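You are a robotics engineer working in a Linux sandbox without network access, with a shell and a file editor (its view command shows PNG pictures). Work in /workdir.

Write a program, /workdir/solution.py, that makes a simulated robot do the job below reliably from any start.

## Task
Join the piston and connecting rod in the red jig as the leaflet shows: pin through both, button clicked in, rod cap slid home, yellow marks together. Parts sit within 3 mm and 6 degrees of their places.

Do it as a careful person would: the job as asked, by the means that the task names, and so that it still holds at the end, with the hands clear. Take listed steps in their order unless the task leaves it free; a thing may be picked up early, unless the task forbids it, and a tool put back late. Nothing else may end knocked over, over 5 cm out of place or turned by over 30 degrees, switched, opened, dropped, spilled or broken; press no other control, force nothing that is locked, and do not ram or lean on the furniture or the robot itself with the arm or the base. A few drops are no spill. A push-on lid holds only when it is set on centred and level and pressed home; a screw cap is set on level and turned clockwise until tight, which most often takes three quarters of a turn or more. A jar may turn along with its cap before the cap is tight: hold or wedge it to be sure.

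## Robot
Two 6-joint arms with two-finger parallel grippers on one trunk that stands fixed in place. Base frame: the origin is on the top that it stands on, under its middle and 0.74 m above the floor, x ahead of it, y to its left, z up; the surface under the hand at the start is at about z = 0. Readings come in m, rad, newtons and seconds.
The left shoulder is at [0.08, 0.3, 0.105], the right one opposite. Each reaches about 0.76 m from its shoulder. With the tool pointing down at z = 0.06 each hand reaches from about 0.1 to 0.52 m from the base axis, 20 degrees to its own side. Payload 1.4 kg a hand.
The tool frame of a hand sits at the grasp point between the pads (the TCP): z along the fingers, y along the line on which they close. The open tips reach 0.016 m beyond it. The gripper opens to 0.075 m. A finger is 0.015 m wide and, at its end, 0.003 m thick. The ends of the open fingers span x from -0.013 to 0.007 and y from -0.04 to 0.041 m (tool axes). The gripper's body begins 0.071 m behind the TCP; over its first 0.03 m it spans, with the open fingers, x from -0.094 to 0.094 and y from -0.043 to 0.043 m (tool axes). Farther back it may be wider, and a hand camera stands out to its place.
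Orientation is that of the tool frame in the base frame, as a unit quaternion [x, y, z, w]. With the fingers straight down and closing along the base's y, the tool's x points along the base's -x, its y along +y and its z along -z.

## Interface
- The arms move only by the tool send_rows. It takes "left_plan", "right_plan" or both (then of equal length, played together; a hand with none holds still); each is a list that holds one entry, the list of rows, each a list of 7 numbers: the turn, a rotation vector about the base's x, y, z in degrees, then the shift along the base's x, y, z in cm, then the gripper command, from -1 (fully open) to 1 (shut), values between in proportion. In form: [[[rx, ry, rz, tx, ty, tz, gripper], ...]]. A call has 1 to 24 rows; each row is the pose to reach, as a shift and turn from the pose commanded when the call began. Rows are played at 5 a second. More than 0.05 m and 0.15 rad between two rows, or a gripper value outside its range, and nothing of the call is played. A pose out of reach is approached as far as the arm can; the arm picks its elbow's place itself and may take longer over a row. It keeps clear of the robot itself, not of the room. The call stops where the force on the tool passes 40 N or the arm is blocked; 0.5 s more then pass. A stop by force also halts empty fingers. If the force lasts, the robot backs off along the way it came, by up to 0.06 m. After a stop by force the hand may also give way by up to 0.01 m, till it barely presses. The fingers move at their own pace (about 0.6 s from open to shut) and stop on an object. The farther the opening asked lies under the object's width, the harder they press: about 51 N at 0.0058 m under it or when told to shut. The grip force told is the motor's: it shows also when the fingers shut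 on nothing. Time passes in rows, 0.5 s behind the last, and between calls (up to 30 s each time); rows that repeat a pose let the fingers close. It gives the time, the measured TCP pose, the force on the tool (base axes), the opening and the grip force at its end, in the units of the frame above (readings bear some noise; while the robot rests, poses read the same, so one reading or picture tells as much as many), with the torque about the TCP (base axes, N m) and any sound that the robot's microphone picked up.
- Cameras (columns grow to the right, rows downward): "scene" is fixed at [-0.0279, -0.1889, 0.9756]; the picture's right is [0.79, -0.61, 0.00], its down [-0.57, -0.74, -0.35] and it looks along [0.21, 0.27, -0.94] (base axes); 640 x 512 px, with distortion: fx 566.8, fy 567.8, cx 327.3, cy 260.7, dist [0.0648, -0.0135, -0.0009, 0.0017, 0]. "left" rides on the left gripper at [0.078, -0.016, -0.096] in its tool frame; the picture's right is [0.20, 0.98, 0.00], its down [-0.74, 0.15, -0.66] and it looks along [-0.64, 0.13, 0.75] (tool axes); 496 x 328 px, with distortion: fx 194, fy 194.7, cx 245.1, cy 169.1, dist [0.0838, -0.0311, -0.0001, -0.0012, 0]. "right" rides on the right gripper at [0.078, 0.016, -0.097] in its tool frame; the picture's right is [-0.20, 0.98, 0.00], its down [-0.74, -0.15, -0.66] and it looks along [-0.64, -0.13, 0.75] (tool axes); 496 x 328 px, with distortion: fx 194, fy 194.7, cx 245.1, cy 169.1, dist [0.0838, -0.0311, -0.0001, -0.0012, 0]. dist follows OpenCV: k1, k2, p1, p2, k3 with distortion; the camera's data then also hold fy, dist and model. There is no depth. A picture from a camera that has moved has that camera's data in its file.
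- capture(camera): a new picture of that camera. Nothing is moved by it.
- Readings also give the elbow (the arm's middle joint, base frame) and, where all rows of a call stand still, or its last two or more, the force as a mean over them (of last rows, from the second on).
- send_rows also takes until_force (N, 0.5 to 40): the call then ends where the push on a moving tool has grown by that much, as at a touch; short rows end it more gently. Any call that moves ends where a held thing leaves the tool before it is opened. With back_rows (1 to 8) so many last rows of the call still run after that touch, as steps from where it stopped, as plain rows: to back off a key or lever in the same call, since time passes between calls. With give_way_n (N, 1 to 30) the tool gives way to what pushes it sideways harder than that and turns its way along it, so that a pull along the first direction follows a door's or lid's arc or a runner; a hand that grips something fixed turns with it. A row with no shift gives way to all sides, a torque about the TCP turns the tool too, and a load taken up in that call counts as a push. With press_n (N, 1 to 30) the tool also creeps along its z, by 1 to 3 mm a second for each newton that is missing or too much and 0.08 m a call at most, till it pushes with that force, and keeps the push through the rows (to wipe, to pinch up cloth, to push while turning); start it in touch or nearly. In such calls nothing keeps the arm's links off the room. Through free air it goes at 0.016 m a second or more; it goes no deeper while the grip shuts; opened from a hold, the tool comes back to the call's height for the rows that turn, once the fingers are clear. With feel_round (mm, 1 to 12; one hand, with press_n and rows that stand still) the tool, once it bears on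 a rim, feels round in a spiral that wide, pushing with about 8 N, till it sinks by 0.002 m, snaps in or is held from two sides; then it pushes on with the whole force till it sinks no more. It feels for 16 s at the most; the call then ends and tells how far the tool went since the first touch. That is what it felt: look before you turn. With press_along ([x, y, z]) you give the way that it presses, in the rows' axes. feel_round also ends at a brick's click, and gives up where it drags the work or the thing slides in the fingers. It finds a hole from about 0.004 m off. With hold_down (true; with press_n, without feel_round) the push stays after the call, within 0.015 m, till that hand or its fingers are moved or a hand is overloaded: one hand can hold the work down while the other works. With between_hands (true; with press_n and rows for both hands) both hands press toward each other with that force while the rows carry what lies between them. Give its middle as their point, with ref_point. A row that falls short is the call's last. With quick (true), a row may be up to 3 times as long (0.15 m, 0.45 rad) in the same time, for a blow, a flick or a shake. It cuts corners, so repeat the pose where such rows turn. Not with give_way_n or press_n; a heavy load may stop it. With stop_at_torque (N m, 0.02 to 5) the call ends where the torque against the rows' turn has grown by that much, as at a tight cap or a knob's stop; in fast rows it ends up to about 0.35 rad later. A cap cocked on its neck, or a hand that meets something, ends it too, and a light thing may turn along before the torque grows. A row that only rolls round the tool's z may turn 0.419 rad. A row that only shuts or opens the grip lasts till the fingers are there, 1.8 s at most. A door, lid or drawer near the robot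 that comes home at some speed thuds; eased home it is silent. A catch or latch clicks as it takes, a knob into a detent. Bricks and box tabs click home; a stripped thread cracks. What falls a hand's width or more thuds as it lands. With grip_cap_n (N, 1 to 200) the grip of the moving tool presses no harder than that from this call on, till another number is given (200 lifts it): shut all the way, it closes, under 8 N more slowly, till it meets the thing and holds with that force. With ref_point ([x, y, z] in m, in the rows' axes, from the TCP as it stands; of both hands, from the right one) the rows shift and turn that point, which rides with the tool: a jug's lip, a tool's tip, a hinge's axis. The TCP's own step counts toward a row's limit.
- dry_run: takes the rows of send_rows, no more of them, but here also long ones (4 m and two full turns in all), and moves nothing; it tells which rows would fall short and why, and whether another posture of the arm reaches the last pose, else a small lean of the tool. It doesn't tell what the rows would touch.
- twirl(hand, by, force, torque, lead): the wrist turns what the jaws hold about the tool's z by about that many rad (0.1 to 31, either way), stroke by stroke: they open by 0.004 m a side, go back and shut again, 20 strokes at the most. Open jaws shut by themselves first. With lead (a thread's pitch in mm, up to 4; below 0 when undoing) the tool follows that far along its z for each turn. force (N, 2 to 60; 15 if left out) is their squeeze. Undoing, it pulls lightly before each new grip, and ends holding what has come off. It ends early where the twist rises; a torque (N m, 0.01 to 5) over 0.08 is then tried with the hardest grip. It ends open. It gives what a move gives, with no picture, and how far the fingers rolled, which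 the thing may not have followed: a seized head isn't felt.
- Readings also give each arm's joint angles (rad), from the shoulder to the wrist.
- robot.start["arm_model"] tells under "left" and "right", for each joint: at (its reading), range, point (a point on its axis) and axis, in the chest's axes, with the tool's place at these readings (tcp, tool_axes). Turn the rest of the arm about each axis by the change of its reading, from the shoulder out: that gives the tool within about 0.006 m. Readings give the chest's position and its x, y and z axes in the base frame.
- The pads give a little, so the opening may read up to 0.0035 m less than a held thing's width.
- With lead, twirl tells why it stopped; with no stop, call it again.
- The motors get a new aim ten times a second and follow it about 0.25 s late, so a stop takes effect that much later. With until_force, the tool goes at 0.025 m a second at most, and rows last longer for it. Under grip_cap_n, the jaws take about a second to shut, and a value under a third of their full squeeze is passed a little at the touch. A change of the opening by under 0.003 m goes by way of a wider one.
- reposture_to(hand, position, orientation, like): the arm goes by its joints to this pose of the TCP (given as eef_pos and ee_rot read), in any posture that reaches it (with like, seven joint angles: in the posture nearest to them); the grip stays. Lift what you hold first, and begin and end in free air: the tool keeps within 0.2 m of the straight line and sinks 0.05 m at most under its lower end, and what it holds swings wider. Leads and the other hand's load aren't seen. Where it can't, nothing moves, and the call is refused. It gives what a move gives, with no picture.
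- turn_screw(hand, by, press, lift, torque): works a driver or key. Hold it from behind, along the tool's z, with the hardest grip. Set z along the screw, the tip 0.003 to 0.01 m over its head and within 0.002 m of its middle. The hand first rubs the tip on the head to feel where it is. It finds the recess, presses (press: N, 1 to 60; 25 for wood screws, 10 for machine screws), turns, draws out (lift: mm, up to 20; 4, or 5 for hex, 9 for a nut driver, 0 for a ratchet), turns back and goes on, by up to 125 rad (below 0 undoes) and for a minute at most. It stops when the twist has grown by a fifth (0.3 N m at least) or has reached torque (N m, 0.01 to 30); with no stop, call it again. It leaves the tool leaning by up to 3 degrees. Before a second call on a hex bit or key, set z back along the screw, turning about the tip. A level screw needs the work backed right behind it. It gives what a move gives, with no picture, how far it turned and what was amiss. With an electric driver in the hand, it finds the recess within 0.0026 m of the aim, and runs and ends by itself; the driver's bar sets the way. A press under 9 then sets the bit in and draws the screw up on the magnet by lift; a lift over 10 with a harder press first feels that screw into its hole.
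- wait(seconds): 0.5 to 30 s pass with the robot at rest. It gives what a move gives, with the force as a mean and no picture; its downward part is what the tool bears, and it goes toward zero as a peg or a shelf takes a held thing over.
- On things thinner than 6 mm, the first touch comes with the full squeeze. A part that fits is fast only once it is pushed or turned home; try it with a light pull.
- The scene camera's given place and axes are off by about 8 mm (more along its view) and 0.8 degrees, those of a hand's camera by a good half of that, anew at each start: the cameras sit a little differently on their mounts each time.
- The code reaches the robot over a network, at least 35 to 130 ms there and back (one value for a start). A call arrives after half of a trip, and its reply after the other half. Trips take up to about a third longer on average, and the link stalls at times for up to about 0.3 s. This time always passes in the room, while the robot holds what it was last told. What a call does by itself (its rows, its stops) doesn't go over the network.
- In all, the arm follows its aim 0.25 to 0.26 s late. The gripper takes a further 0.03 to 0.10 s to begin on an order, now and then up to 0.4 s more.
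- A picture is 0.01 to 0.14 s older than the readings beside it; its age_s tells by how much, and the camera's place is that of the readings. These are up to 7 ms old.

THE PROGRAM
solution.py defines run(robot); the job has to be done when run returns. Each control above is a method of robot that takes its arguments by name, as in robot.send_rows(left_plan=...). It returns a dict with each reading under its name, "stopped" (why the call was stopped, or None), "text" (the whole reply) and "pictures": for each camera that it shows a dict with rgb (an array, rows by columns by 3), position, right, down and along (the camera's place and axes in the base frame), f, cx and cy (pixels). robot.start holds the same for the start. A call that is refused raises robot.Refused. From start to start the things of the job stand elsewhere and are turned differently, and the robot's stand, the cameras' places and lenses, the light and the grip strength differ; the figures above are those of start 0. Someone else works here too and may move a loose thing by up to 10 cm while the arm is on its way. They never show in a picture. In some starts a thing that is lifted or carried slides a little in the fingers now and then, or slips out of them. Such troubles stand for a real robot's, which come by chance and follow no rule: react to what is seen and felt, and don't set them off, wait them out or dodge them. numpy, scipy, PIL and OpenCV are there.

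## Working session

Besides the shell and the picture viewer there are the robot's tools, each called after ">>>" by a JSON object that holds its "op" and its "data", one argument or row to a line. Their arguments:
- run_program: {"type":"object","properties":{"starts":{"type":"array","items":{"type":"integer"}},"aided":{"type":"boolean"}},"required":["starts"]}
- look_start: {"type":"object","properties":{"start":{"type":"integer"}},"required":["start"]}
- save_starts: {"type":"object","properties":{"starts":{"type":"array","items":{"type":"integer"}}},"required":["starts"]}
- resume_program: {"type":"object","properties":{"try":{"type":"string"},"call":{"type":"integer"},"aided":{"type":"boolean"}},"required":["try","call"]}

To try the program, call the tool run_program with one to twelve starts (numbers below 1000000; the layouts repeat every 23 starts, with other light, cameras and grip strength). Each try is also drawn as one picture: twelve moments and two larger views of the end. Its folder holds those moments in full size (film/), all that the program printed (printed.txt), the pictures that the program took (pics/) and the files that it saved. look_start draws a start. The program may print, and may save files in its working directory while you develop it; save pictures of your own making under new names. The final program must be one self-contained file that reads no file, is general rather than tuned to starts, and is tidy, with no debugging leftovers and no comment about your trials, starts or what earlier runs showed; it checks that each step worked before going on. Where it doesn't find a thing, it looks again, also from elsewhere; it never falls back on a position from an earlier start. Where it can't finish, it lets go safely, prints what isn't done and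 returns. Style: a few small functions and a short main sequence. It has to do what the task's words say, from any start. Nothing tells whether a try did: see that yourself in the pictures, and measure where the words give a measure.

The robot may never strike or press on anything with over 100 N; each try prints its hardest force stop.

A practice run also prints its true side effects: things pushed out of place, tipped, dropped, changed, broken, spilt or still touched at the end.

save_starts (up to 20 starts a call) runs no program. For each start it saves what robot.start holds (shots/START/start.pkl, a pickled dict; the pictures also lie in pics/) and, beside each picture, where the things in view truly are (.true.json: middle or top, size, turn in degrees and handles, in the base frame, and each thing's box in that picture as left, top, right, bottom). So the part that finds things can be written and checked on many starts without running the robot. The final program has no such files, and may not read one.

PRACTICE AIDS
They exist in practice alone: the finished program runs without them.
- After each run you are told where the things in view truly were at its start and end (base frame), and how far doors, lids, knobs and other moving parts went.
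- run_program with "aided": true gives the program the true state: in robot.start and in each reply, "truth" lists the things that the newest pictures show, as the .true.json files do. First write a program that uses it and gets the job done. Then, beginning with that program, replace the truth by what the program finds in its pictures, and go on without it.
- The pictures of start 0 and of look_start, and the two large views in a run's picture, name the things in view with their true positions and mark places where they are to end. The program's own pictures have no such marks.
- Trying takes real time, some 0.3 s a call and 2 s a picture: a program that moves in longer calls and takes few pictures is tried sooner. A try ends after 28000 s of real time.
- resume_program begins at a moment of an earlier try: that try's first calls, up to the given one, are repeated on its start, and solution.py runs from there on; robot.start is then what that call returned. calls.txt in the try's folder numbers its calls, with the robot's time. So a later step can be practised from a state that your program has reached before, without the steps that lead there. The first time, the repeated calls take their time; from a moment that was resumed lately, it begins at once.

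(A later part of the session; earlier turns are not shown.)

```bash
cd /workdir/dev; cat p7_cell.py p8_find.py
```

```text
# ---------------------------------------------------------------- the work cell: what is where, and what is in the way

DOWN = pose(turn=np.diag([-1, 1, -1.0]))


class Cell:
    def __init__(self, robot):
        self.robot, self.belief, self.sounds = robot, Belief(), []
        self.arms = [Arm(robot, name, self.belief, self.sounds) for name in ("left", "right")]
        self.known, self.lost, self.seen, self.views, self.bench = [], [], set(), [], {}
        T = View(robot.start["pictures"]["scene"]).T
        self.belief.put("scene camera", T, spread((6, 6, 14), 0.7, T))

    def other(self, arm):
        return self.arms[arm is self.arms[0]]

    @staticmethod
    def busy(arm):
        return np.abs(arm.q - arm.rest).max() > 0.1

    def holder(self, name):
        return next((arm for arm in self.arms if arm.held == name), None)

    def model(self, name):
        """The pose of a thing in the base frame, as a function of the belief."""
        arm = self.holder(name)
        tool = arm.model(arm.q) if arm else lambda mean: FLAT
        return lambda mean: tool(mean) @ mean[name]

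    def where(self, name):
        return self.model(name)(self.belief.mean)

    def forget(self, name):
        if name in self.known:
            self.known.remove(name)
            self.seen.discard(name)

    def bodies(self, without=()):
        """Shapes and poses of the things that are known, and of what stands behind the jig."""
        bodies = [(KINDS[name].shape, self.where(name)) for name in self.known if name not in without]
        return bodies + [(FIXTURES, FLAT)] + [(BACKDROP, self.where("jig")) for _ in {"jig"} & set(self.known)]

    # ---- seeing

    def look(self, arm=None):
        """Takes a picture with a hand's camera or the scene camera and corrects the belief by it."""
        camera = arm.name if arm else "scene"
        view = View(self.robot.capture(camera=camera)["pictures"][camera])
        view.arm, view.fits, view.finds = arm, {}, {}
        if arm:
            arm.q = joints_for(arm.side, view.T @ inv(arm.mount))
            arm.age_drift()
            view.open[int(view.centre[1] + 0.28 * view.focal[1]):] = 0
        tool = arm.model(arm.q) if arm else lambda mean: FLAT
        view.eye = lambda mean: tool(mean) @ mean[f"{camera} camera"]
        self.frame(view)
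        for other in self.arms:
            balls = arm_balls(other.side, other.true(other.q), hand_balls(other.side, other.width))
            view.cover(balls[:10] if other is arm else balls)
        samples = self.bench[camera] = self.bench.get(camera, [])[-9:] + [view.bench_colours()]
        view.balance(np.median(np.vstack(samples + [view.rgb[view.size[1] // 4, ::50]]), axis=0))
        if arm and arm.finger_fits < 4 and arm.width > 0.074:
            self.fit_fingers(view, tool)
        for name in list(self.known):
            self.track(view, name)
        self.views = self.views[-15:] + [view]
        return view

    def frame(self, view):
        """Gives a view the pose and the screens that are believed now."""
        view.T = view.eye(self.belief.mean)
        view.fingers = [(fingers_shape(round(view.arm.width / MM), True), view.arm.tool())] if view.arm else []
        view.screens = self.bodies() + view.fingers

    def measure(self, view, shape, model, blur, doubt=0, tries=3):
        """Fits a shape where the belief puts it; gives the fit and the call that takes it in."""
        eye = view.T
        guess, slopes = self.belief.linearise(lambda mean: eye @ inv(view.eye(mean)) @ model(mean))
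        blur = spread(blur, blur) + swing(eye[:3, 3], guess, 0, 0.05)
        fit = locate(view, shape, guess, slopes @ self.belief.cov @ slopes.T + blur + doubt, tries)

        def accept():
            self.belief.update(slopes, fit.weight, fit.pull, blur)
            self.frame(view)
        return fit, accept

    def fit_fingers(self, view, tool):
        view.screens.pop()
        fit, accept = self.measure(view, fingers_shape(75, False), tool, 0.4)
        view.fits["fingers"] = fit
        if fit.score > 0.55:
            view.arm.finger_fits += 1
            accept()
        self.frame(view)

    def shifts(self, name):
        """How a thing may have shifted unseen, ever more widely, with the number of fits that it is worth."""
        T = self.belief.mean[name]
        if not self.holder(name):
            return [(resting_doubt(name, T, 4, 5), 3)] * (name in PARTS)
        slip = swing(PAD, T, (4, 0.4, 4), (1.5, 7, 1.5)) + spread(0, (0, 0, 6 * (name == "cap")), T)
        return [(slip, 3), (4 * slip, 10)]

    def track(self, view, name):
        """Corrects the belief by how a known thing looks in a view, allowing for a part having shifted."""
        kind, T, arm = KINDS[name], self.where(name), self.holder(name)
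        line = Outline(view, kind.shape, T, 100)
        least = 0.2 if name in self.seen else 0.45
        if len(line.index) < max(15, least * line.whole) or kind.shape.radius * view.scale(T[:3, 3]) < 9:
            return
        fit, accept = self.measure(view, kind.shape, self.model(name), kind.blur)
        frame, shifted = np.kron(np.eye(2), arm.tool()[:3, :3] if arm else np.eye(3)), 0
        for shift, tries in self.shifts(name):
            if fit.score < kind.sure + 0.15 or fit.surprise > 12:
                wider = self.measure(view, kind.shape, self.model(name), kind.blur, frame @ shift @ frame.T, tries)
                if wider[0].score > max(fit.score + 0.08 * (fit.surprise < 12) - 0.02, kind.sure + 0.05):
                    (fit, accept), shifted = wider, shift
        self.belief.loosen(name, shifted)
        view.fits[name] = fit
        if self.sees(view, name):
            self.seen.add(name)
            accept()

    def adopt(self, view, name, T, doubt):
        """Takes a thing to be about at T if the view bears it out."""
        self.belief.put(name, T, doubt)
        self.known.append(name)
        self.track(view, name)
        if not self.sees(view, name):
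            self.forget(name)
        return name in self.known

    @staticmethod
    def sees(view, name):
        fit = view.fits.get(name)
        return bool(fit) and fit.score - 0.005 * fit.surprise * (name in PARTS) > min(KINDS[name].sure, 0.38)

    # ---- keeping clear

    def floor(self):
        """The height under which something unknown may stand."""
        return 0.04 if "piston" in self.known else 0.07

    def clearance(self, balls, without=()):
        """The free distance around each of a stack of balls, up to 4 cm."""
        return distance(self.bodies(without), balls[..., :3], balls[..., 3] + 0.04) - balls[..., 3]

    def room(self, arm, q, width=None, without=(), floor=0.0):
        """The least free distance around an arm and what it holds, for each of a stack of postures."""
        in_hand = hand_balls(arm.side, arm.width if width is None else width)
        if width is None and arm.held:
            in_hand = np.vstack([in_hand, place_balls(self.belief.mean[arm.held], part_balls(arm.held))])
        balls = arm_balls(arm.side, arm.true(q), in_hand)
        trunk, balls = balls[..., :8, :], balls[..., 4:, :]
        berth = place_balls(links(arm.side, arm.true(q))[6], BERTH_BALLS)
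        room = np.minimum(balls[..., 2] - balls[..., 3] - floor, self.clearance(balls, (arm.held, *without)))
        other = self.other(arm)
        other = arm_balls(other.side, other.rest, hand_balls(other.side, 0.075)[::3]) + (0, 0, 0, 0.022)
        return np.minimum.reduce([room.min(axis=-1), apart(balls[..., 16:, :], trunk), apart(berth, trunk), apart(balls, other)])

    def way(self, arm, goal, lowness):
        """Postures that lead an arm to a goal, well clear of everything and, as far as asked, low."""
        def cost(vias):
            ends = [np.broadcast_to(q, (len(vias), 1, 6)) for q in (arm.q, goal)]
            corners = np.concatenate([ends[0], vias, ends[1]], axis=1)
            lengths = np.linalg.norm(np.diff(corners, axis=1) * (1, 1, 1, 0.5, 0.5, 0.3), axis=2)
            path = np.linspace(corners[:, :-1], corners[:, 1:], 12, axis=2)
            room = self.room(arm, path, floor=0.025 if arm.held else self.floor())
            burden = 8000 * np.maximum(0.03 - room, 0) ** 2 + 80 * (slack(path) < 0.02)
            burden += lowness * links(arm.side, path)[6][..., 2, 3] ** 2
            return (lengths * (1 + burden.mean(axis=2))).sum(axis=1), lengths.sum(axis=1)

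        def better(vias):
            vias = np.clip(np.where(np.isnan(vias), best, vias), LEAST + 0.1, MOST - 0.1)
            return min([*zip(cost(vias)[0], vias), (least, best)], key=lambda row: row[0])

        best = np.linspace(arm.q, goal, 4)[1:3]
        (least,), (length,) = cost(best[None])
        if least < 1.15 * length + 0.05:
            return [goal]
        lifts, tools = itertools.product((-0.03, 0, 0.03, 0.06), repeat=2), links(arm.side, best)[6]
        least, best = better(joints_for(arm.side, np.array([[*map(raised, tools, heights)] for heights in lifts])))
        for width in (0.5, 0.4, 0.3, 0.2, 0.15, 0.1, 0.06, 0.04):
            noise = DICE.normal(size=(24, 1, 6)) + DICE.normal(size=(24, 2, 6))
            least, best = better(best + width * noise * (0.7, 0.5, 0.5, 0.6, 0.4, 0.4))
        return [*best, goal]

    def travel(self, arm, goal):
        """Takes an arm to a posture; a part is carried low where there is room for that."""
        for lowness in np.array([100, 10, 0]) * bool(arm.held):
            corners = np.array([arm.q, *self.way(arm, goal, lowness)])
            room = self.room(arm, np.linspace(corners[:-1], corners[1:], 25, axis=1).reshape(-1, 6))
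            if room.min() > min(room[0], room[-1], 0.008) - 0.004:
                return arm.sweep(corners[1:])
        raise Setback(f"no clear way for the {arm.name} arm")

    def use(self, arm):
        """Parks the other arm."""
        if self.busy(self.other(arm)):
            self.travel(self.other(arm), self.other(arm).rest)
        return arm

    def choose_rests(self):
        """Picks for each arm a folded posture well away from the jig."""
        for arm in self.arms:
            postures = np.array([(turn, *FOLDED[1:]) for turn in np.linspace(-1.6, 1.6, 17)])
            tools = links(arm.side, postures)[6][:, :3, 3]
            away = np.minimum(np.linalg.norm((tools - carry(self.where("jig"), (0.07, 0, 0)))[:, :2], axis=1), 0.42)
            room = np.minimum(self.room(arm, postures), 0.04)
            arm.rest = postures[np.argmax(away + 12 * room - 0.03 * np.abs(postures[:, 0]))]

    def look_at(self, point, distance, arms=None, slant=0):
        """Brings a hand's camera to a fresh viewpoint of a point, slanted by about so many degrees, and looks."""
        options = []
        for arm, farther in itertools.product(arms or [arm for arm in self.arms if not arm.held], (0, 0.035, 0.08)):
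            bearing = np.arctan2(point[1] - 0.3 * arm.side, point[0] - 0.06)
            leans = np.array(list(itertools.product((0, 12, 24, 36, 50), (-25, 0, 25), range(-90, 91, 30)))) * DEG
            tools = turns(2, bearing) @ turns(1, -leans[:, 0]) @ turns(0, leans[:, 1]) @ DOWN @ turns(2, leans[:, 2])
            cameras = tools @ self.belief.mean[f"{arm.name} camera"]
            sights = cameras[:, :3, :3] @ unit((0, -0.42, 1))
            eyes = point - (distance + farther) * sights
            tools[:, :3, 3] = eyes - cameras[:, :3, 3]
            postures = arm.readings(tools)
            fit = slack(postures) > 0.1
            fit[fit] = self.room(arm, postures[fit], floor=self.floor()) > 0.02
            stale = sum(np.exp(-np.sum((eyes - view.T[:3, 3]) ** 2, axis=1) / 0.07 ** 2) for view in self.views[-8:])
            costs = 3 * np.abs(np.cos(slant * DEG) + sights[:, 2]) + stale + 8 * farther
            costs += 0.2 * np.linalg.norm(postures - arm.q, axis=1)
            for shape, T in self.bodies(PARTS):
                costs += 2 * shape.hides(carry(inv(T), point + 0.01 * Z), carry(inv(T), eyes))
            costs += 0.4 * self.busy(self.other(arm))
            options += [(costs[k], arm, postures[k]) for k in np.flatnonzero(fit)]
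        for _, arm, q in sorted(options, key=lambda option: option[0])[:3]:
            with contextlib.suppress(Setback):
                self.travel(self.use(arm), q)
                return self.look(arm)
        return None

    def close_up(self, name, T, slant=0):
        shape = KINDS[name].shape
        return self.look_at(carry(T, shape.middle), 0.17 + 0.5 * shape.radius, slant=slant)

    def inspect(self, name, slant=0):
        """Looks at a known thing from a fresh viewpoint; tells whether it is seen where it is believed."""
        view = self.close_up(name, self.where(name), slant)
        return bool(view) and self.sees(view, name)


def apart(balls, others):
    a, b = balls.astype(np.float32), np.swapaxes(others, -1, -2).astype(np.float32)
    squares = (a[..., :3] ** 2).sum(axis=-1)[..., None] + (b[..., :3, :] ** 2).sum(axis=-2)[..., None, :]
    return (np.sqrt(np.abs(squares - 2 * a[..., :3] @ b[..., :3, :])) - a[..., 3:] - b[..., 3:, :]).min(axis=(-1, -2))


# ---------------------------------------------------------------- finding things

# Where the furniture stands from the jig, and the doubt about it (mm, degrees).
FURNITURE = {"cradle": ((-215, 25, 0), (25, 8, 0.3), 1.5), "sockets": ((360, -8, 0), (25, 8, 0.3), 1.5),
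             "leaflet": ((70, 225, 0), (110, 30, 0.3), 7)}


def first_views(cell):
    """Pictures in which to seek the jig: with the folded arms turned this way and that, then from the hands."""
    for turn in (0, 0.9):
        for arm in cell.arms:
            arm.rest = np.r_[turn, FOLDED[1:]]
            arm.sweep([arm.rest])
        yield cell.look()
    for arm in cell.arms:
        arm.rest = FOLDED
    for arm, y in itertools.product(cell.arms, (0.1, 0, 0.2)):
        yield cell.look_at(np.array([0.24, y * arm.side, 0]), 0.28, [arm])


def find_jig(cell):
    shape = KINDS["jig"].shape
    for view in filter(None, first_views(cell)):
        for rough in search(view, "jig", 0.28 * X, 0.36, 3)[:2]:
            doubt = spread((8, 8, 1), (0.1, 0.1, 2)) + swing(view.T[:3, 3], rough.T, 8, 2.5 if view.arm else 0.7)
            starts = [laid(rough.T, 0) @ pose((x, 0, 0)) for x in np.linspace(-0.05, 0.05, 15)]
            fit = max((Fit(view, shape, T, doubt, T, (7, 5, 3, 2, 1.5)) for T in starts), key=merit_of)
            if min(fit.shown, fit.score) > 0.5 and cell.adopt(view, "jig", laid(fit.T, 0), spread((25, 25, 0.2), (0.05, 0.05, 2))):
                return view
    raise Setback("the red jig is nowhere to be seen")


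def survey(cell):
    """Folds the arms, finds the furniture and lets each hand's camera learn its errors on the jig."""
    view = find_jig(cell)
    for name, (place, shift, yaw) in FURNITURE.items():
        T = cell.where("jig") @ pose(np.array(place) * MM)
        cell.belief.put(name, T, spread(shift, (0.1, 0.1, yaw), T))
        cell.known.append(name)
        cell.track(view, name)
    cell.choose_rests()
    for arm in cell.arms:
        for along in (0.07, 0.07 - 0.1 * arm.side, 0.07 + 0.05 * arm.side):
            cell.look_at(carry(cell.where("jig"), (along, 0, 0.03)), 0.25, [arm])


def gaps(cell, name, T):
    """How far the points of a part at pose T are from the things that are known."""
    return distance(cell.bodies([name]), carry(T, KINDS[name].shape.at[::5]), 0.01)


def stands_free(cell, name, T):
    return np.mean(gaps(cell, name, T) < -2 * MM) < 0.12


def sightings(cell, name, tried):
    """Where the recent pictures may show a part, other than at the places tried; the likeliest first."""
    kind, fits = KINDS[name], []
    for view in cell.views[::-1]:
        if name not in view.finds:
            view.screens = cell.bodies() + view.fingers
            view.finds[name] = search(view, name, carry(cell.where("jig"), (0.07, 0, 0)), 0.6, 4)
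        fits += [fit for fit in view.finds[name] if fit.merit > kind.sure - 0.15 and stands_free(cell, name, fit.T)
                 and all(np.linalg.norm(fit.T[:3, 3] - place) > 0.03 for place in tried)]
        if any(fit.merit > kind.sure + 0.15 for fit in fits):
            break
    places = np.array([fit.T[:3, 3] for fit in fits])

    def support(fit):
        return fit.merit + 0.02 * min(np.sum(np.linalg.norm(places - fit.T[:3, 3], axis=1) < 0.02), 8)
    return sorted(fits, key=support, reverse=True)


def confirm(cell, name, T):
    """Looks closely for a part on the bench about at T, from as many sides as it takes to tell how it rests."""
    kind, views, rivals = KINDS[name], [], []

    def doubt(T, shift):
        propped = gaps(cell, name, T).min() < 2 * MM
        return resting_doubt(name, T, shift, 4) + propped * spread((0, 0, 2), (4, 4, 0))

    def merit(rival, view):
        fit = locate(view, kind.shape, rival.T, doubt(rival.T, 2) + swing(view.T[:3, 3], rival.T, 1.5, 0.4), 2)
        return fit.merit * rival.way.allowance * marked(view, kind.shape, fit.T)

    for slant in (0, 40, 30, 20):
        view = cell.close_up(name, T, slant)
        if not view:
            break
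        views.append(view)
        fits = search(view, name, carry(T, kind.shape.middle), 0.05 + kind.shape.radius, 2, T)
        rivals = rivals[:3] + [fit for fit in fits if stands_free(cell, name, fit.T)][:5]
        if not rivals:
            break
        merits = np.array([[merit(rival, view) for view in views] for rival in rivals])
        order = np.argsort(-merits.mean(axis=1))
        rivals, merits = [rivals[k] for k in order], merits[order]
        T = rivals[0].T
        if merits[0].max() < kind.sure - 0.15 + 0.05 * len(views):
            break
        lead = min([(merits[0] - row).sum() for row, rival in zip(merits, rivals) if rival.way is not rivals[0].way], default=1)
        if np.sum(merits[0] > kind.sure) > 1 and (lead > 0.12 or len(views) > 3):
            if cell.adopt(view, name, T, doubt(T, 4)):
                return True
    return False


def find(cell, name):
    """Finds a part in the recent pictures, or else in new ones of where these show the least of the bench."""
    grid = carry(cell.where("jig"), box(np.arange(-0.45, 0.6, 0.03), np.arange(-0.3, 0.37, 0.03), [0.012]))
    reach = np.hypot(grid[:, 0] - 0.06, np.abs(grid[:, 1]) - 0.3)
    grid = grid[(reach > 0.08) & (reach < 0.54) & (cell.clearance(np.c_[grid, 0 * reach]) > 5 * MM)]
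    near = np.exp(-np.sum((grid[:, None] - grid) ** 2, axis=2) / 0.09 ** 2)
    open_to_doubt, tried = np.ones(len(grid)), []
    for looked in range(16 if cell.lost.count(name) < 4 else 0):
        while (fits := sightings(cell, name, tried)) and (fits[0].merit > KINDS[name].sure or len(tried) <= looked // 2):
            tried.append(fits[0].T[:3, 3])
            if confirm(cell, name, fits[0].T):
                return
        tried = tried if looked != 8 else []
        shown = [view.shows(grid) * ramp(np.array([view.scale(p) for p in grid]), 350, 900) for view in cell.views]
        spot = np.argmax(near @ (open_to_doubt * np.prod(1 - 0.8 * np.array(shown), axis=0)))
        open_to_doubt *= 1 - 0.8 * near[spot]
        cell.look_at(grid[spot], 0.24)
    cell.lost.append(name)
    raise Setback(f"the {name} is nowhere to be seen")


def overlook(cell):
    """Looks with the scene camera while both arms are out of the way."""
    for arm in cell.arms:
        cell.use(arm)
    cell.look()


def relocate(cell, name):
    """Finds a part anew that is not quite where it was believed to be."""
    T = cell.where(name)
    cell.forget(name)
    cell.views = []
    if carry(T, KINDS[name].shape.points)[:, 2].min() > 8 * MM:
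        for slant in (10, 35):
            view = cell.close_up(name, T, slant)
            fit = view and locate(view, KINDS[name].shape, T, spread(7, 10), 20)
            if fit and fit.score > KINDS[name].sure + 0.05 and cell.adopt(view, name, fit.T, spread(3, 4)):
                if cell.inspect(name, 25):
                    return
                cell.forget(name)
    if not confirm(cell, name, moved(T, -Z * carry(T, KINDS[name].shape.points)[:, 2].min())):
        overlook(cell)
        find(cell, name)


def verify(cell, name):
    """Makes sure by a fresh look where a part is."""
    if name not in cell.belief.mean:
        find(cell, name)
    elif not (name in cell.known and (cell.inspect(name) or cell.inspect(name, 30))):
        relocate(cell, name)
```

```bash
cd /workdir/dev; cat p9_plan.py p2_models.py
```

```text
# ---------------------------------------------------------------- taking hold

HOVER = 0.05
WEIGHTS = {"piston": 3.0, "rod": 4.0, "pin": 0.7, "button": 0.4, "cap": 1.0}


def grasps(site, closing, width, leans, cost=0.0):
    """Tool poses in a part's frame, with width and cost, that close on a site (mm); leans count from -z, or else x."""
    for way, lean in itertools.product((closing, -closing), leans):
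        ahead = carry(spin(closing, lean), X if closing[2] else -Z)
        axes = np.array([np.cross(way, ahead), way, ahead]).T
        yield pose(np.array(site) * MM - axes @ PAD, axes), width * MM, cost


def aligned(choices, axis, share, value):
    """Shifts grasps of a flat part along an axis until a share of the fingers' breadth on it lies under a value (mm)."""
    z = np.linspace(-20, 16, 37)
    outline = np.vstack([np.c_[x, 0 * z, z] for x in finger_section(z)[:2]]) * MM
    for grip, width, cost in choices:
        points = carry(grip, outline)
        along = points[points[:, 2] < 9 * MM] @ axis
        yield moved(grip, axis * (value * MM - along.min() - share * np.ptp(along))), width, cost


def unhindered(name, *choices):
    """Those grasps in which nothing wider comes between the fingers, even if they are a little off."""
    for grip, width, cost in itertools.chain(*choices):
        x, y, z = carry(inv(grip), KINDS[name].shape.at).T / MM
        low, high, _ = finger_section(z)
        if np.abs(y[(z < 18) & (x > low - 2) & (x < high + 2)]).max() * MM < width / 2 + 1.5 * MM:
            yield grip, width, cost


UPRIGHT = range(-40, 41, 10)
GRASPS = {
    "piston": [*unhindered("piston", grasps((-6.9, 0, 17), X, 43.6, UPRIGHT), grasps((-6.9, 0, -17), X, 43.6, range(140, 221, 10)),
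                           *(grasps((-3.9, 30 * s, 0), X, 49.6, range(-40 * s, -141 * s, -10 * s), 1) for s in (1, -1)),
                           *(grasps((0, 26 * s, 0), Z, 50.8, range(-35 * s, -146 * s, -10 * s), 1) for s in (1, -1)),
                           *(grasps((2, 26 * s, 0), Z, 50.8, range(-155 * s, -196 * s, -10 * s), 2) for s in (1, -1)))],
    "rod": [*aligned(grasps((85, 0, -1), Y, 22, UPRIGHT), X, 1, 96.5)],
    "pin": [*grasps((0, 0, 15), Y, 18.8, around(10)), *grasps((0, 0, 3), Y, 18.8, around(10), 0.3),
            *grasps((0, 0, 0), Z, 48, range(-30, 31, 15), 3)],
    "button": [*grasps((0, 0, 4), Y, 23, around(10)), *grasps((0, 0, 0), Y, 23, range(100, 261, 10), 0.3)],
    "cap": [*(row for s in (1, -1) for row in aligned(grasps((10.25, 0, 1.5), X, 20.5, UPRIGHT), s * Y, 0, 25.5)
              if abs(carry(row[0], PAD)[1]) < 36 * MM), *aligned(grasps((25, 0, 0), X, 11.8, UPRIGHT, 4), Y, 0.5, 0),
            *unhindered("cap", *(grasps((10.25, 32 * s, 0), X, 20.5, range(-45 * s, -226 * s, -10 * s), 2) for s in (1, -1)),
                        *(grasps((10.25, 30 * s, 0), Z, 19.8, range(15 * s, -196 * s, -15 * s), 2) for s in (1, -1)))],
}
SLIDING_GRASPS = {"rod": GRASPS["rod"], "cap": [row for row in GRASPS["cap"] if row[1] < 15 * MM]}

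# How a part may be set down between two grasps: the attitude in which it comes to rest, and others that tip into it.
PARKINGS = {"piston": [[FLAT], [spin(X, 90)], [spin(X, -90)], [spin(Y, -90)]], "pin": [[FLAT], [spin(Y, 90)]],
            "button": [[FLAT, spin(Y, 20)], [spin(Y, 90), spin(Y, 105)]], "cap": [[FLAT], [spin(X, 90)], [spin(X, -90)]]}


def twins(name, T):
    """The poses that a part's symmetry makes the same as T, as far as they can matter to a grasp."""
    if name not in ("pin", "button"):
        return T[None]
    ends = [T, T @ spin(X, 180)] if name == "pin" else [T]
    if abs(T[2, 2]) > 0.95:
        return np.array([max(ends, key=lambda end: end[2, 2]) @ spin(Z, yaw) for yaw in around(20)])
    return np.array([end @ pose(turn=np.arctan2(-end[2, 1], -end[2, 0]) * Z) for end in ends])


def tightness(margin):
    return np.where(margin > -2 * MM, (np.maximum(6 * MM - margin, 0) / (3 * MM)) ** 2, np.inf)


def strain(arm, tools):
    """What it costs an arm to come down to each of a stack of tool poses, if nothing but the bench is in the way."""
    costs = np.full(tools.shape[:-2], np.inf)
    fit = (tools[..., 2, 2] < -0.55) & (np.abs(tools[..., 2, 1]) < 0.3)
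    fit[fit] = slack(arm.readings(tools[fit])) > 0.1
    tools, balls = tools[fit], hand_balls(arm.side, 0.04)
    postures = arm.readings(tools)
    free = np.minimum(slack(postures), slack(arm.readings(raised(tools, HOVER))))
    lowest = (tools[:, 2, :3] @ balls[:, :3].T - balls[:, 3]).min(axis=1, initial=1) + tools[:, 2, 3]
    lean = np.arccos(-tools[:, 2, 2].clip(-1, 1)) / (35 * DEG)
    stretch = np.maximum(np.linalg.norm(tools[:, :2, 3] - (0.06, 0.3 * arm.side), axis=1) - 0.38, 0) / 0.08
    again = sum(1.5 * np.exp(-np.sum((postures - q) ** 2, axis=1) / 0.3 ** 2) for q in arm.tried)
    costs[fit] = np.where((free > 0.1) & (lowest > 0), 0.5 * (lean ** 2 + lean ** 4 + stretch ** 2) + again
                          + tightness(lowest + 3 * MM) + (np.maximum(0.3 - free, 0) / 0.15) ** 2, np.inf)
    return costs


def crowding(cell, arm, name, tools, widths):
    """What the things around add to the cost of some tool poses, and how wide the fingers had best be open there."""
    costs, openings = np.zeros(len(tools)), np.zeros(len(tools))
    for width in np.unique(widths):
        rows = widths == width
        postures = arm.readings(np.array([raised(tools[rows], height) for height in (0, 0.015, HOVER)]))
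        spare = np.array([max(18 * MM, 0.47 * width), 12 * MM, 7 * MM])
        each = np.array([tightness(cell.room(arm, postures, width + more, [name], -1).min(axis=0)) for more in spare])
        each += np.array([[0], [0.3], [1.2]])
        costs[rows], openings[rows] = each.min(axis=0), width + spare[each.argmin(axis=0)]
    return costs, openings


class Holds:
    """The cost of each grasp by each arm for each of a stack of poses of a part."""

    def __init__(self, cell, name, poses, choices=None):
        self.cell, self.name, self.poses, self.checked = cell, name, poses, set()
        self.grips, self.widths, extra = map(np.array, zip(*(choices or GRASPS[name])))
        self.costs = np.hstack([strain(arm, poses[:, None] @ self.grips) + extra for arm in cell.arms])
        self.openings = np.zeros_like(self.costs)

    def check(self, rows):
        """Adds the cost of crowding to some rows; tells whether they all had it already."""
        rows = set(rows) - self.checked
        for row, (k, arm) in itertools.product(rows, enumerate(self.cell.arms)):
            usable = np.flatnonzero(np.isfinite(self.costs[row].reshape(2, -1)[k]))
            more, openings = crowding(self.cell, arm, self.name, self.poses[row] @ self.grips[usable], self.widths[usable])
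            self.costs[row, usable + k * len(self.grips)] += more
            self.openings[row, usable + k * len(self.grips)] = openings
        self.checked |= rows
        return not rows

    def checked_costs(self):
        self.check(range(len(self.poses)))
        return self.costs

    def hold(self, row, column):
        k, grip = divmod(column, len(self.grips))
        return Hold(self.cell.arms[k], self.poses[row], self.grips[grip], self.widths[grip], self.openings[row, column])


Hold = collections.namedtuple("Hold", "arm pose grip width opening")


def parkings(cell, name):
    """Poses on free spots of the bench, a number for the rest that each leads to, and whether it is that rest."""
    shape, poses, states, final = KINDS[name].shape, [], [], []
    spots = carry(cell.where("jig"), box(np.arange(-0.3, 0.5, 0.085), (-0.16, -0.11, 0.11, 0.16), [0])) * (1, 1, 0)
    spots = spots[np.linalg.norm(spots, axis=1) > 0.14]
    for k, attitudes in enumerate(PARKINGS.get(name, [[FLAT]])):
        upright = len(twins(name, attitudes[0])) > 2
        for (n, spot), attitude, yaw in itertools.product(enumerate(spots), attitudes, around(30)):
            T = resting(shape, [attitude], [yaw])[0]
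            poses.append(moved(T, spot - carry(T, shape.middle) * (1, 1, 0)))
            states.append(((k * 100 + n) * 360 + yaw * (not upright)))
            final.append(attitude is attitudes[0])
    poses = np.array(poses)
    free = cell.clearance(place_balls(poses, part_balls(name)), [name]).min(axis=1) > 0.015
    return poses[free], np.unique(np.array(states)[free], return_inverse=True)[1], np.array(final)[free]


def route(holds, states, final):
    """The cheapest chain of grasps from the last state but one to the last, as (row, column, row) and its cost."""
    placing = holds.costs * np.where(states == states.max(), 2, 1)[:, None] + 0.5 * ~final[:, None]
    picking = np.where(final[:, None], holds.costs, np.inf)
    to_go = np.r_[np.full(states.max(), np.inf), 0]
    for _ in range(5):
        onward = placing + to_go[states][:, None]
        totals = picking + onward.min(axis=0) + 2.5
        np.minimum.at(to_go, states, totals.min(axis=1))
    state, chain = states.max() - 1, []
    while np.isfinite(to_go[state]) and state != states.max() and len(chain) < 5:
        row, column = np.unravel_index(np.where((states == state)[:, None], totals, np.inf).argmin(), totals.shape)
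        chain.append((row, column, onward[:, column].argmin()))
        state = states[chain[-1][2]]
    return chain, to_go[-2]


def plan(cell, name, goal):
    """The next grasp on a part's way to a goal, if any, the hold with which it ends, and whether that is at the goal."""
    starts, goals = twins(name, cell.where(name)), twins(name, goal)
    for direct in (True, False):
        poses, states, final = (np.zeros((0, 4, 4)), np.zeros(0, int), np.zeros(0, bool)) if direct else parkings(cell, name)
        states = np.r_[states, np.repeat(states.max(initial=-1) + np.array([1, 2]), (len(starts), len(goals)))]
        final = np.r_[final, np.ones(len(starts) + len(goals), bool)]
        holds = Holds(cell, name, np.vstack([poses, starts, goals]))
        chain, cost = route(holds, states, final)
        while not holds.check(row for link in chain for row in link[::2]):
            chain, cost = route(holds, states, final)
        if chain and (cost < 6 or not direct):
            start, column, end = chain[0]
            return holds.hold(start, column), holds.hold(end, column), len(chain) == 1
    return None


NUDGES = [row for turn in range(0, 180, 45) for row in grasps((0, 0, 0), carry(spin(Z, turn), X), 0, range(-40, 41, 20))]


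def plan_nudge(cell, name):
    """How the fingertips come down beside a part, and the push that leaves it best placed for a grasp."""
    T, options = cell.where(name), []
    points = carry(T, KINDS[name].shape.at)
    middle = np.r_[points.mean(axis=0)[:2], max(0.35 * points[:, 2].max(), 12 * MM)]
    for heading, length in itertools.product(around(30), (0.05, 0.1)):
        way = carry(spin(Z, heading), X)
        start = pose(middle + way * (np.min((points - middle) @ way) - 0.02))
        parts, tips = (np.array([moved(A, way * reach * share) for share in (0.3, 0.6, 1)])
                       for A, reach in ((T, length), (start, length + 0.012)))
        if cell.clearance(place_balls(parts, part_balls(name)), [name]).min() > -3 * MM:
            holds = Holds(cell, None, start[None], NUDGES)
            costs = holds.checked_costs()[0] + Holds(cell, name, tips, NUDGES).checked_costs().max(axis=0)
            if np.isfinite(costs.min()):
                afterwards = min(Holds(cell, name, twins(name, parts[-1])).checked_costs().min(), 20)
                cost = costs.min() + afterwards + 20 * np.linalg.norm(parts[-1, :2, 3] - (0.25, 0))
                options.append((cost, holds.hold(0, costs.argmin()), gap(start, tips[-1])[:3]))
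    if not options:
        raise Setback(f"no way to grasp the {name}")
    return min(options, key=lambda option: option[0])[1:]


# ---------------------------------------------------------------- the things, in mm

def painted(paint, *solids):
    return [(solid, paint) for solid in solids]


ROD_MARK, CAP_MARK = (132.25, -31.3, 10), (7.25, -31.3, 10)


def yellow_mark(middle):
    return level(rectangle((-5.2, 5.2), (-5.2, 5.2)), 0) + middle, Z, BRASS


def jig_shape():
    """x runs from the block's face at the cradle to the far end of the rails."""
    plate = np.vstack([prism(arc(6, a, a + 90, 3, middle), 0, 5.9) for a, middle in
                       ((0, (222.6, 51.7)), (90, (-79.8, 51.7)), (180, (-79.8, -51.7)), (270, (222.6, -51.7)))])
    return Shape(painted(PLAIN, plate)
                 + painted(STEEL, *mirrored(box((88.4, 208), (40.3, 45.7), (40.3, 46.9))))
                 + painted(RED, box((0, 208), (-45.5, 45.5), (5.9, 40.3)), box((-65.4, -4.3), (-31.6, 31.6), (5.9, 12)),
                           box((-65.7, -58.3), (-19.8, 19.8), (12, 37.6)),
                           *mirrored(box((-40.6, -10.9), (17.3, 25.8), (12, 26.1)))), step=3)


def cradle_shape():
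    return Shape(painted(PLAIN, box((-48.5, 48.5), (-41.5, 41.5), (0, 6)))
                 + painted(BLUE, box((-30.5, 30), (-35, 35), (6, 12)), box((-30.5, -22.5), (-21, 21), (12, 40)),
                           *mirrored(box((-8, 21), (22, 32), (12, 20)))), step=4)


def sockets_shape():
    return Shape([(box((-60, 60), (-24, 24), (0, 6)), PLAIN), (box((-43, 43), (-16.5, 16.5), (6, 20.2)), BLUE)],
                 [(level(arc(10, count=12, middle=(x, 0)), 20.2), Z, PLAIN) for x in (-25, 25)], step=4)


def leaflet_shape():
    """x runs along its foot, y away from the reader."""
    return Shape(painted(PALE, np.vstack([box((-210, 210), (0, 3), [0]), box((-210, 210), (135, 138), [265])])), step=12)


def piston_shape():
    """The origin is in the middle of the bore; x points out of the skirt, z out of the open end of the bore."""
    def band(x, start, end, count):
        line = arc(38.4, start, end, count)
        return on_x(level(line, x)), on_x(level(line / 38.4, 0))

    solids = painted(STEEL, on_x(lathe((38.4, -28.7), (38.4, -16.9), count=36)),
                     *(on_x(wall) for a in (0, 180) for wall in ring(34.9, 38.4, a - 41, a + 41, (-16.9, 20.9), 5)),
                     *mirrored(box((-16.9, 14.9), (-15.8, 15.8), (10.45, 28)), 2),
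                     *mirrored(box((-16.9, 14.4), (-29, 29), (21.5, 25.4)), 2))
    solids += painted(BRASS, lathe((11.5, -28), (11.5, -37), count=12))
    marks = [(level(arc(10.25), 28), Z, PLAIN), (*band(-27.5, 360, 0, 36), DARK), (*band(-18.5, 0, 360, 36), DARK)]
    for a in (0, 180):
        sides = band(-9.8, a - 30.4, a + 30.4, 6), band(16.9, a + 30.4, a - 30.4, 6), band(-9.8, a - 30.4, a, 0)
        marks.append((*(np.vstack(rows) for rows in zip(*sides)), DARK))
    return Shape(solids, marks, coat=(METAL, 0.6))


def rod_shape():
    """The origin is in the eye; x points to the studs, z out of the marked side."""
    return Shape(painted(PLAIN, lathe((14.15, -10), (14.15, 10)),
                         prism([(12, -7.45), (12, 7.45), (99.2, 11.4), (99.2, -11.4)], -7, 7),
                         prism([(99.2, -11.4), (99.2, 11.4), (116.1, 25.1), (116.1, -25.1)], -7, 7),
                         *ring(21, 26.2, 90, 270, (-10, 10), 8, (139.1, 0)),
                         *mirrored(box((117.9, 139.1), (20.8, 37.6), (-10, 10))),
                         *mirrored(on_x(lathe((3.5, 139.1), (3.5, 171), count=12, middle=(30.8, 0))))),
                 [(level(arc(9.9), 10), Z, PLAIN), yellow_mark(ROD_MARK)], coat=(METAL, 0.6), badge=ROD_MARK)


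def cap_shape():
    """The origin is in the split face; x points to the arch, z out of the marked side."""
    holes = [(on_x(level(arc(4.4, count=12, middle=(y, 0)), x)), way * X, PLAIN)
             for y in (-31, 31) for x, way in ((0, -1), (20.5, 1))]
    cap = Shape(painted(PLAIN, *ring(21.05, 27, -90, 90, (-9.9, 9.9), 10), *ring(27, 30.8, -54, 54, (-7, 7), 6),
                        *mirrored(box((0, 20.5), (21.1, 38), (-9.9, 9.9)))),
                holes + [yellow_mark(CAP_MARK)], step=1.5, coat=(METAL, 0.6), badge=CAP_MARK)
    unlined = np.linalg.norm(cap.skin[:, :2], axis=1) > 21.5 * MM
    cap.skin, cap.skin_normal = cap.skin[unlined], cap.skin_normal[unlined]
    return cap


def pin_shape():
    return Shape(painted(STEEL, lathe((8.15, -24), (9.4, -22.75), (9.4, 22.75), (8.15, 24))),
                 [(level(arc(5.1, count=60)[::way], 24 * way), way * Z, DARK) for way in (1, -1)], step=1.5, coat=(STEEL, 0.5))


def button_shape():
    """The stem points down."""
    return Shape(painted(BRASS, lathe((11.5, -2.5), (11.5, 6.5), (6, 7.3)), lathe((8.25, -7.5), (9.5, -6.25), (9.5, -2.5))),
                 step=1.2, coat=(BRASS, 0.7))


# In the tool frame: the middle of the pads, and a finger's sections as z, least x, most x and thickness.
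PAD = np.array([1.5, 0, 11]) * MM
FINGER = np.array([(16, -3.6, 6.5, 2.6), (9.7, -10, 7.1, 3.8), (-11, -24.8, 8.3, 6.2), (-45, -42, 11.3, 17)])


def finger_section(z):
    return [np.interp(-z, -FINGER[:, 0], FINGER[:, k]) for k in (1, 2, 3)]


@functools.cache
def fingers_shape(width, with_roots):
    sections = [box((low, high), (width / 2, width / 2 + thick), [z]) for z, low, high, thick in FINGER]
    solids = [solid for pair in zip(sections, sections[1:]) for solid in mirrored(np.vstack(pair))]
    root = np.vstack([sections[2], box((-70, 14), (width / 2, width / 2 + 30), (-50, -70))])
    return Shape(painted(DARK, *solids, *mirrored(root) * with_roots), creases=False)


def fixtures_shape():
    """The mast with its head and the plates under the arms, in the base frame."""
    return Shape(painted(PLAIN, lathe((52, 0), (52, 50), (44, 100), count=12, middle=(-8, 0)),
                         np.vstack([lathe((48, 90), count=8, middle=(-8, 0)), lathe((60, 190), count=8, middle=(-50, 0)),
                                    lathe((46, 640), count=8, middle=(-250, 0))]),
                         box((-330, -170), (-70, 70), (600, 760)), *mirrored(box((22, 98), (198, 402), (0, 8)))), step=200)


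def backdrop_shape():
    """The wall and the cartons along it, from the jig's row."""
    return Shape(painted(PLAIN, box((-1500, 1500), (405, 600), (0, 900)),
                         box((-1500, -325), (320, 410), (0, 90)), box((455, 1500), (310, 410), (0, 60))), step=2000)


def resting(shape, attitudes, yaws=(0,)):
    """Poses on the bench for some attitudes, each with some turns about the vertical."""
    return np.array([pose((0, 0, -carry(T, shape.points)[:, 2].min())) @ spin(Z, yaw) @ T for T in attitudes for yaw in yaws])


def around(step):
    return range(0, 360, step)


class Guise:
    """A blob of paint to spot a shape by (place and size, mm), and the ways of resting on the bench that show it.

    A way lists attitudes, turns about the vertical and a factor for how well a picture may be expected to suit it.
    """

    def __init__(self, shape, paint, heart, size, *ways):
        self.shape, self.paint, self.heart, self.size = shape, paint, np.array(heart) * MM, size * MM
        self.ways = [Way(resting(shape, attitudes, yaws), allowance) for attitudes, yaws, allowance in ways]

    def spot(self, T):
        """Where the blob appears for a resting pose."""
        return np.r_[carry(T, self.heart)[:2], 0.88 * carry(T, self.shape.points)[:, 2].max()]


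class Kind:
    """A shape, the score of a sure fit, how far a fit may be trusted (mm), and its guises."""

    def __init__(self, shape, sure, blur, *guises):
        self.shape, self.sure, self.blur, self.guises = shape, sure, blur, [Guise(shape, *guise) for guise in guises]


Way = collections.namedtuple("Way", "rests allowance")
FLAT = np.eye(4)
KINDS = {
    "jig": Kind(jig_shape(), 0.4, 0.3, (RED, (95, 0, 40), 90, ([FLAT], range(-170, -9, 4), 1))),
    "cradle": Kind(cradle_shape(), 0.25, 1.5),
    "sockets": Kind(sockets_shape(), 0.25, 1.0),
    "leaflet": Kind(leaflet_shape(), 0.4, 3.0),
    "piston": Kind(piston_shape(), 0.37, 0.3,
                   (METAL, (-5, 0, 8), 60, ([spin(X, -25), FLAT, spin(X, 25), spin(Y, 11)], around(20), 1),
                    ([spin(X, roll) for roll in (-105, -65, 65, 105, 140, 180, 220)], around(24), 1),
                    ([spin(Y, 90)], around(30), 1), ([spin(Y, -90)], around(20), 1))),
    "rod": Kind(rod_shape(), 0.43, 0.3, (BRASS, ROD_MARK, 10, ([FLAT], around(5), 1))),
    "pin": Kind(pin_shape(), 0.45, 0.3, (METAL, (0, 0, 0), 19, ([FLAT], [0], 1), ([spin(Y, 90)], range(0, 180, 15), 1))),
    "button": Kind(button_shape(), 0.45, 0.3,
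                   (BRASS, (0, 0, 2), 20, ([FLAT], [0], 1), ([spin(Y, 180)], [0], 1.36),
                    ([spin(Y, 90)], around(30), 1.2), ([spin(Y, 62)], around(30), 1.05))),
    "cap": Kind(cap_shape(), 0.45, 0.3, (BRASS, CAP_MARK, 10, ([FLAT], around(10), 1)),
                (METAL, (14, 0, 0), 42, *(([spin(axis, turn)], range(first, first + 180, 15), 0.88) for first in (0, 180)
                                          for axis, turn in ((X, 180), (X, 90), (X, -90), (Y, 90), (Y, -90))))),
}
PARTS = ("piston", "rod", "pin", "button", "cap")
FIXTURES, BACKDROP = fixtures_shape(), backdrop_shape()
```

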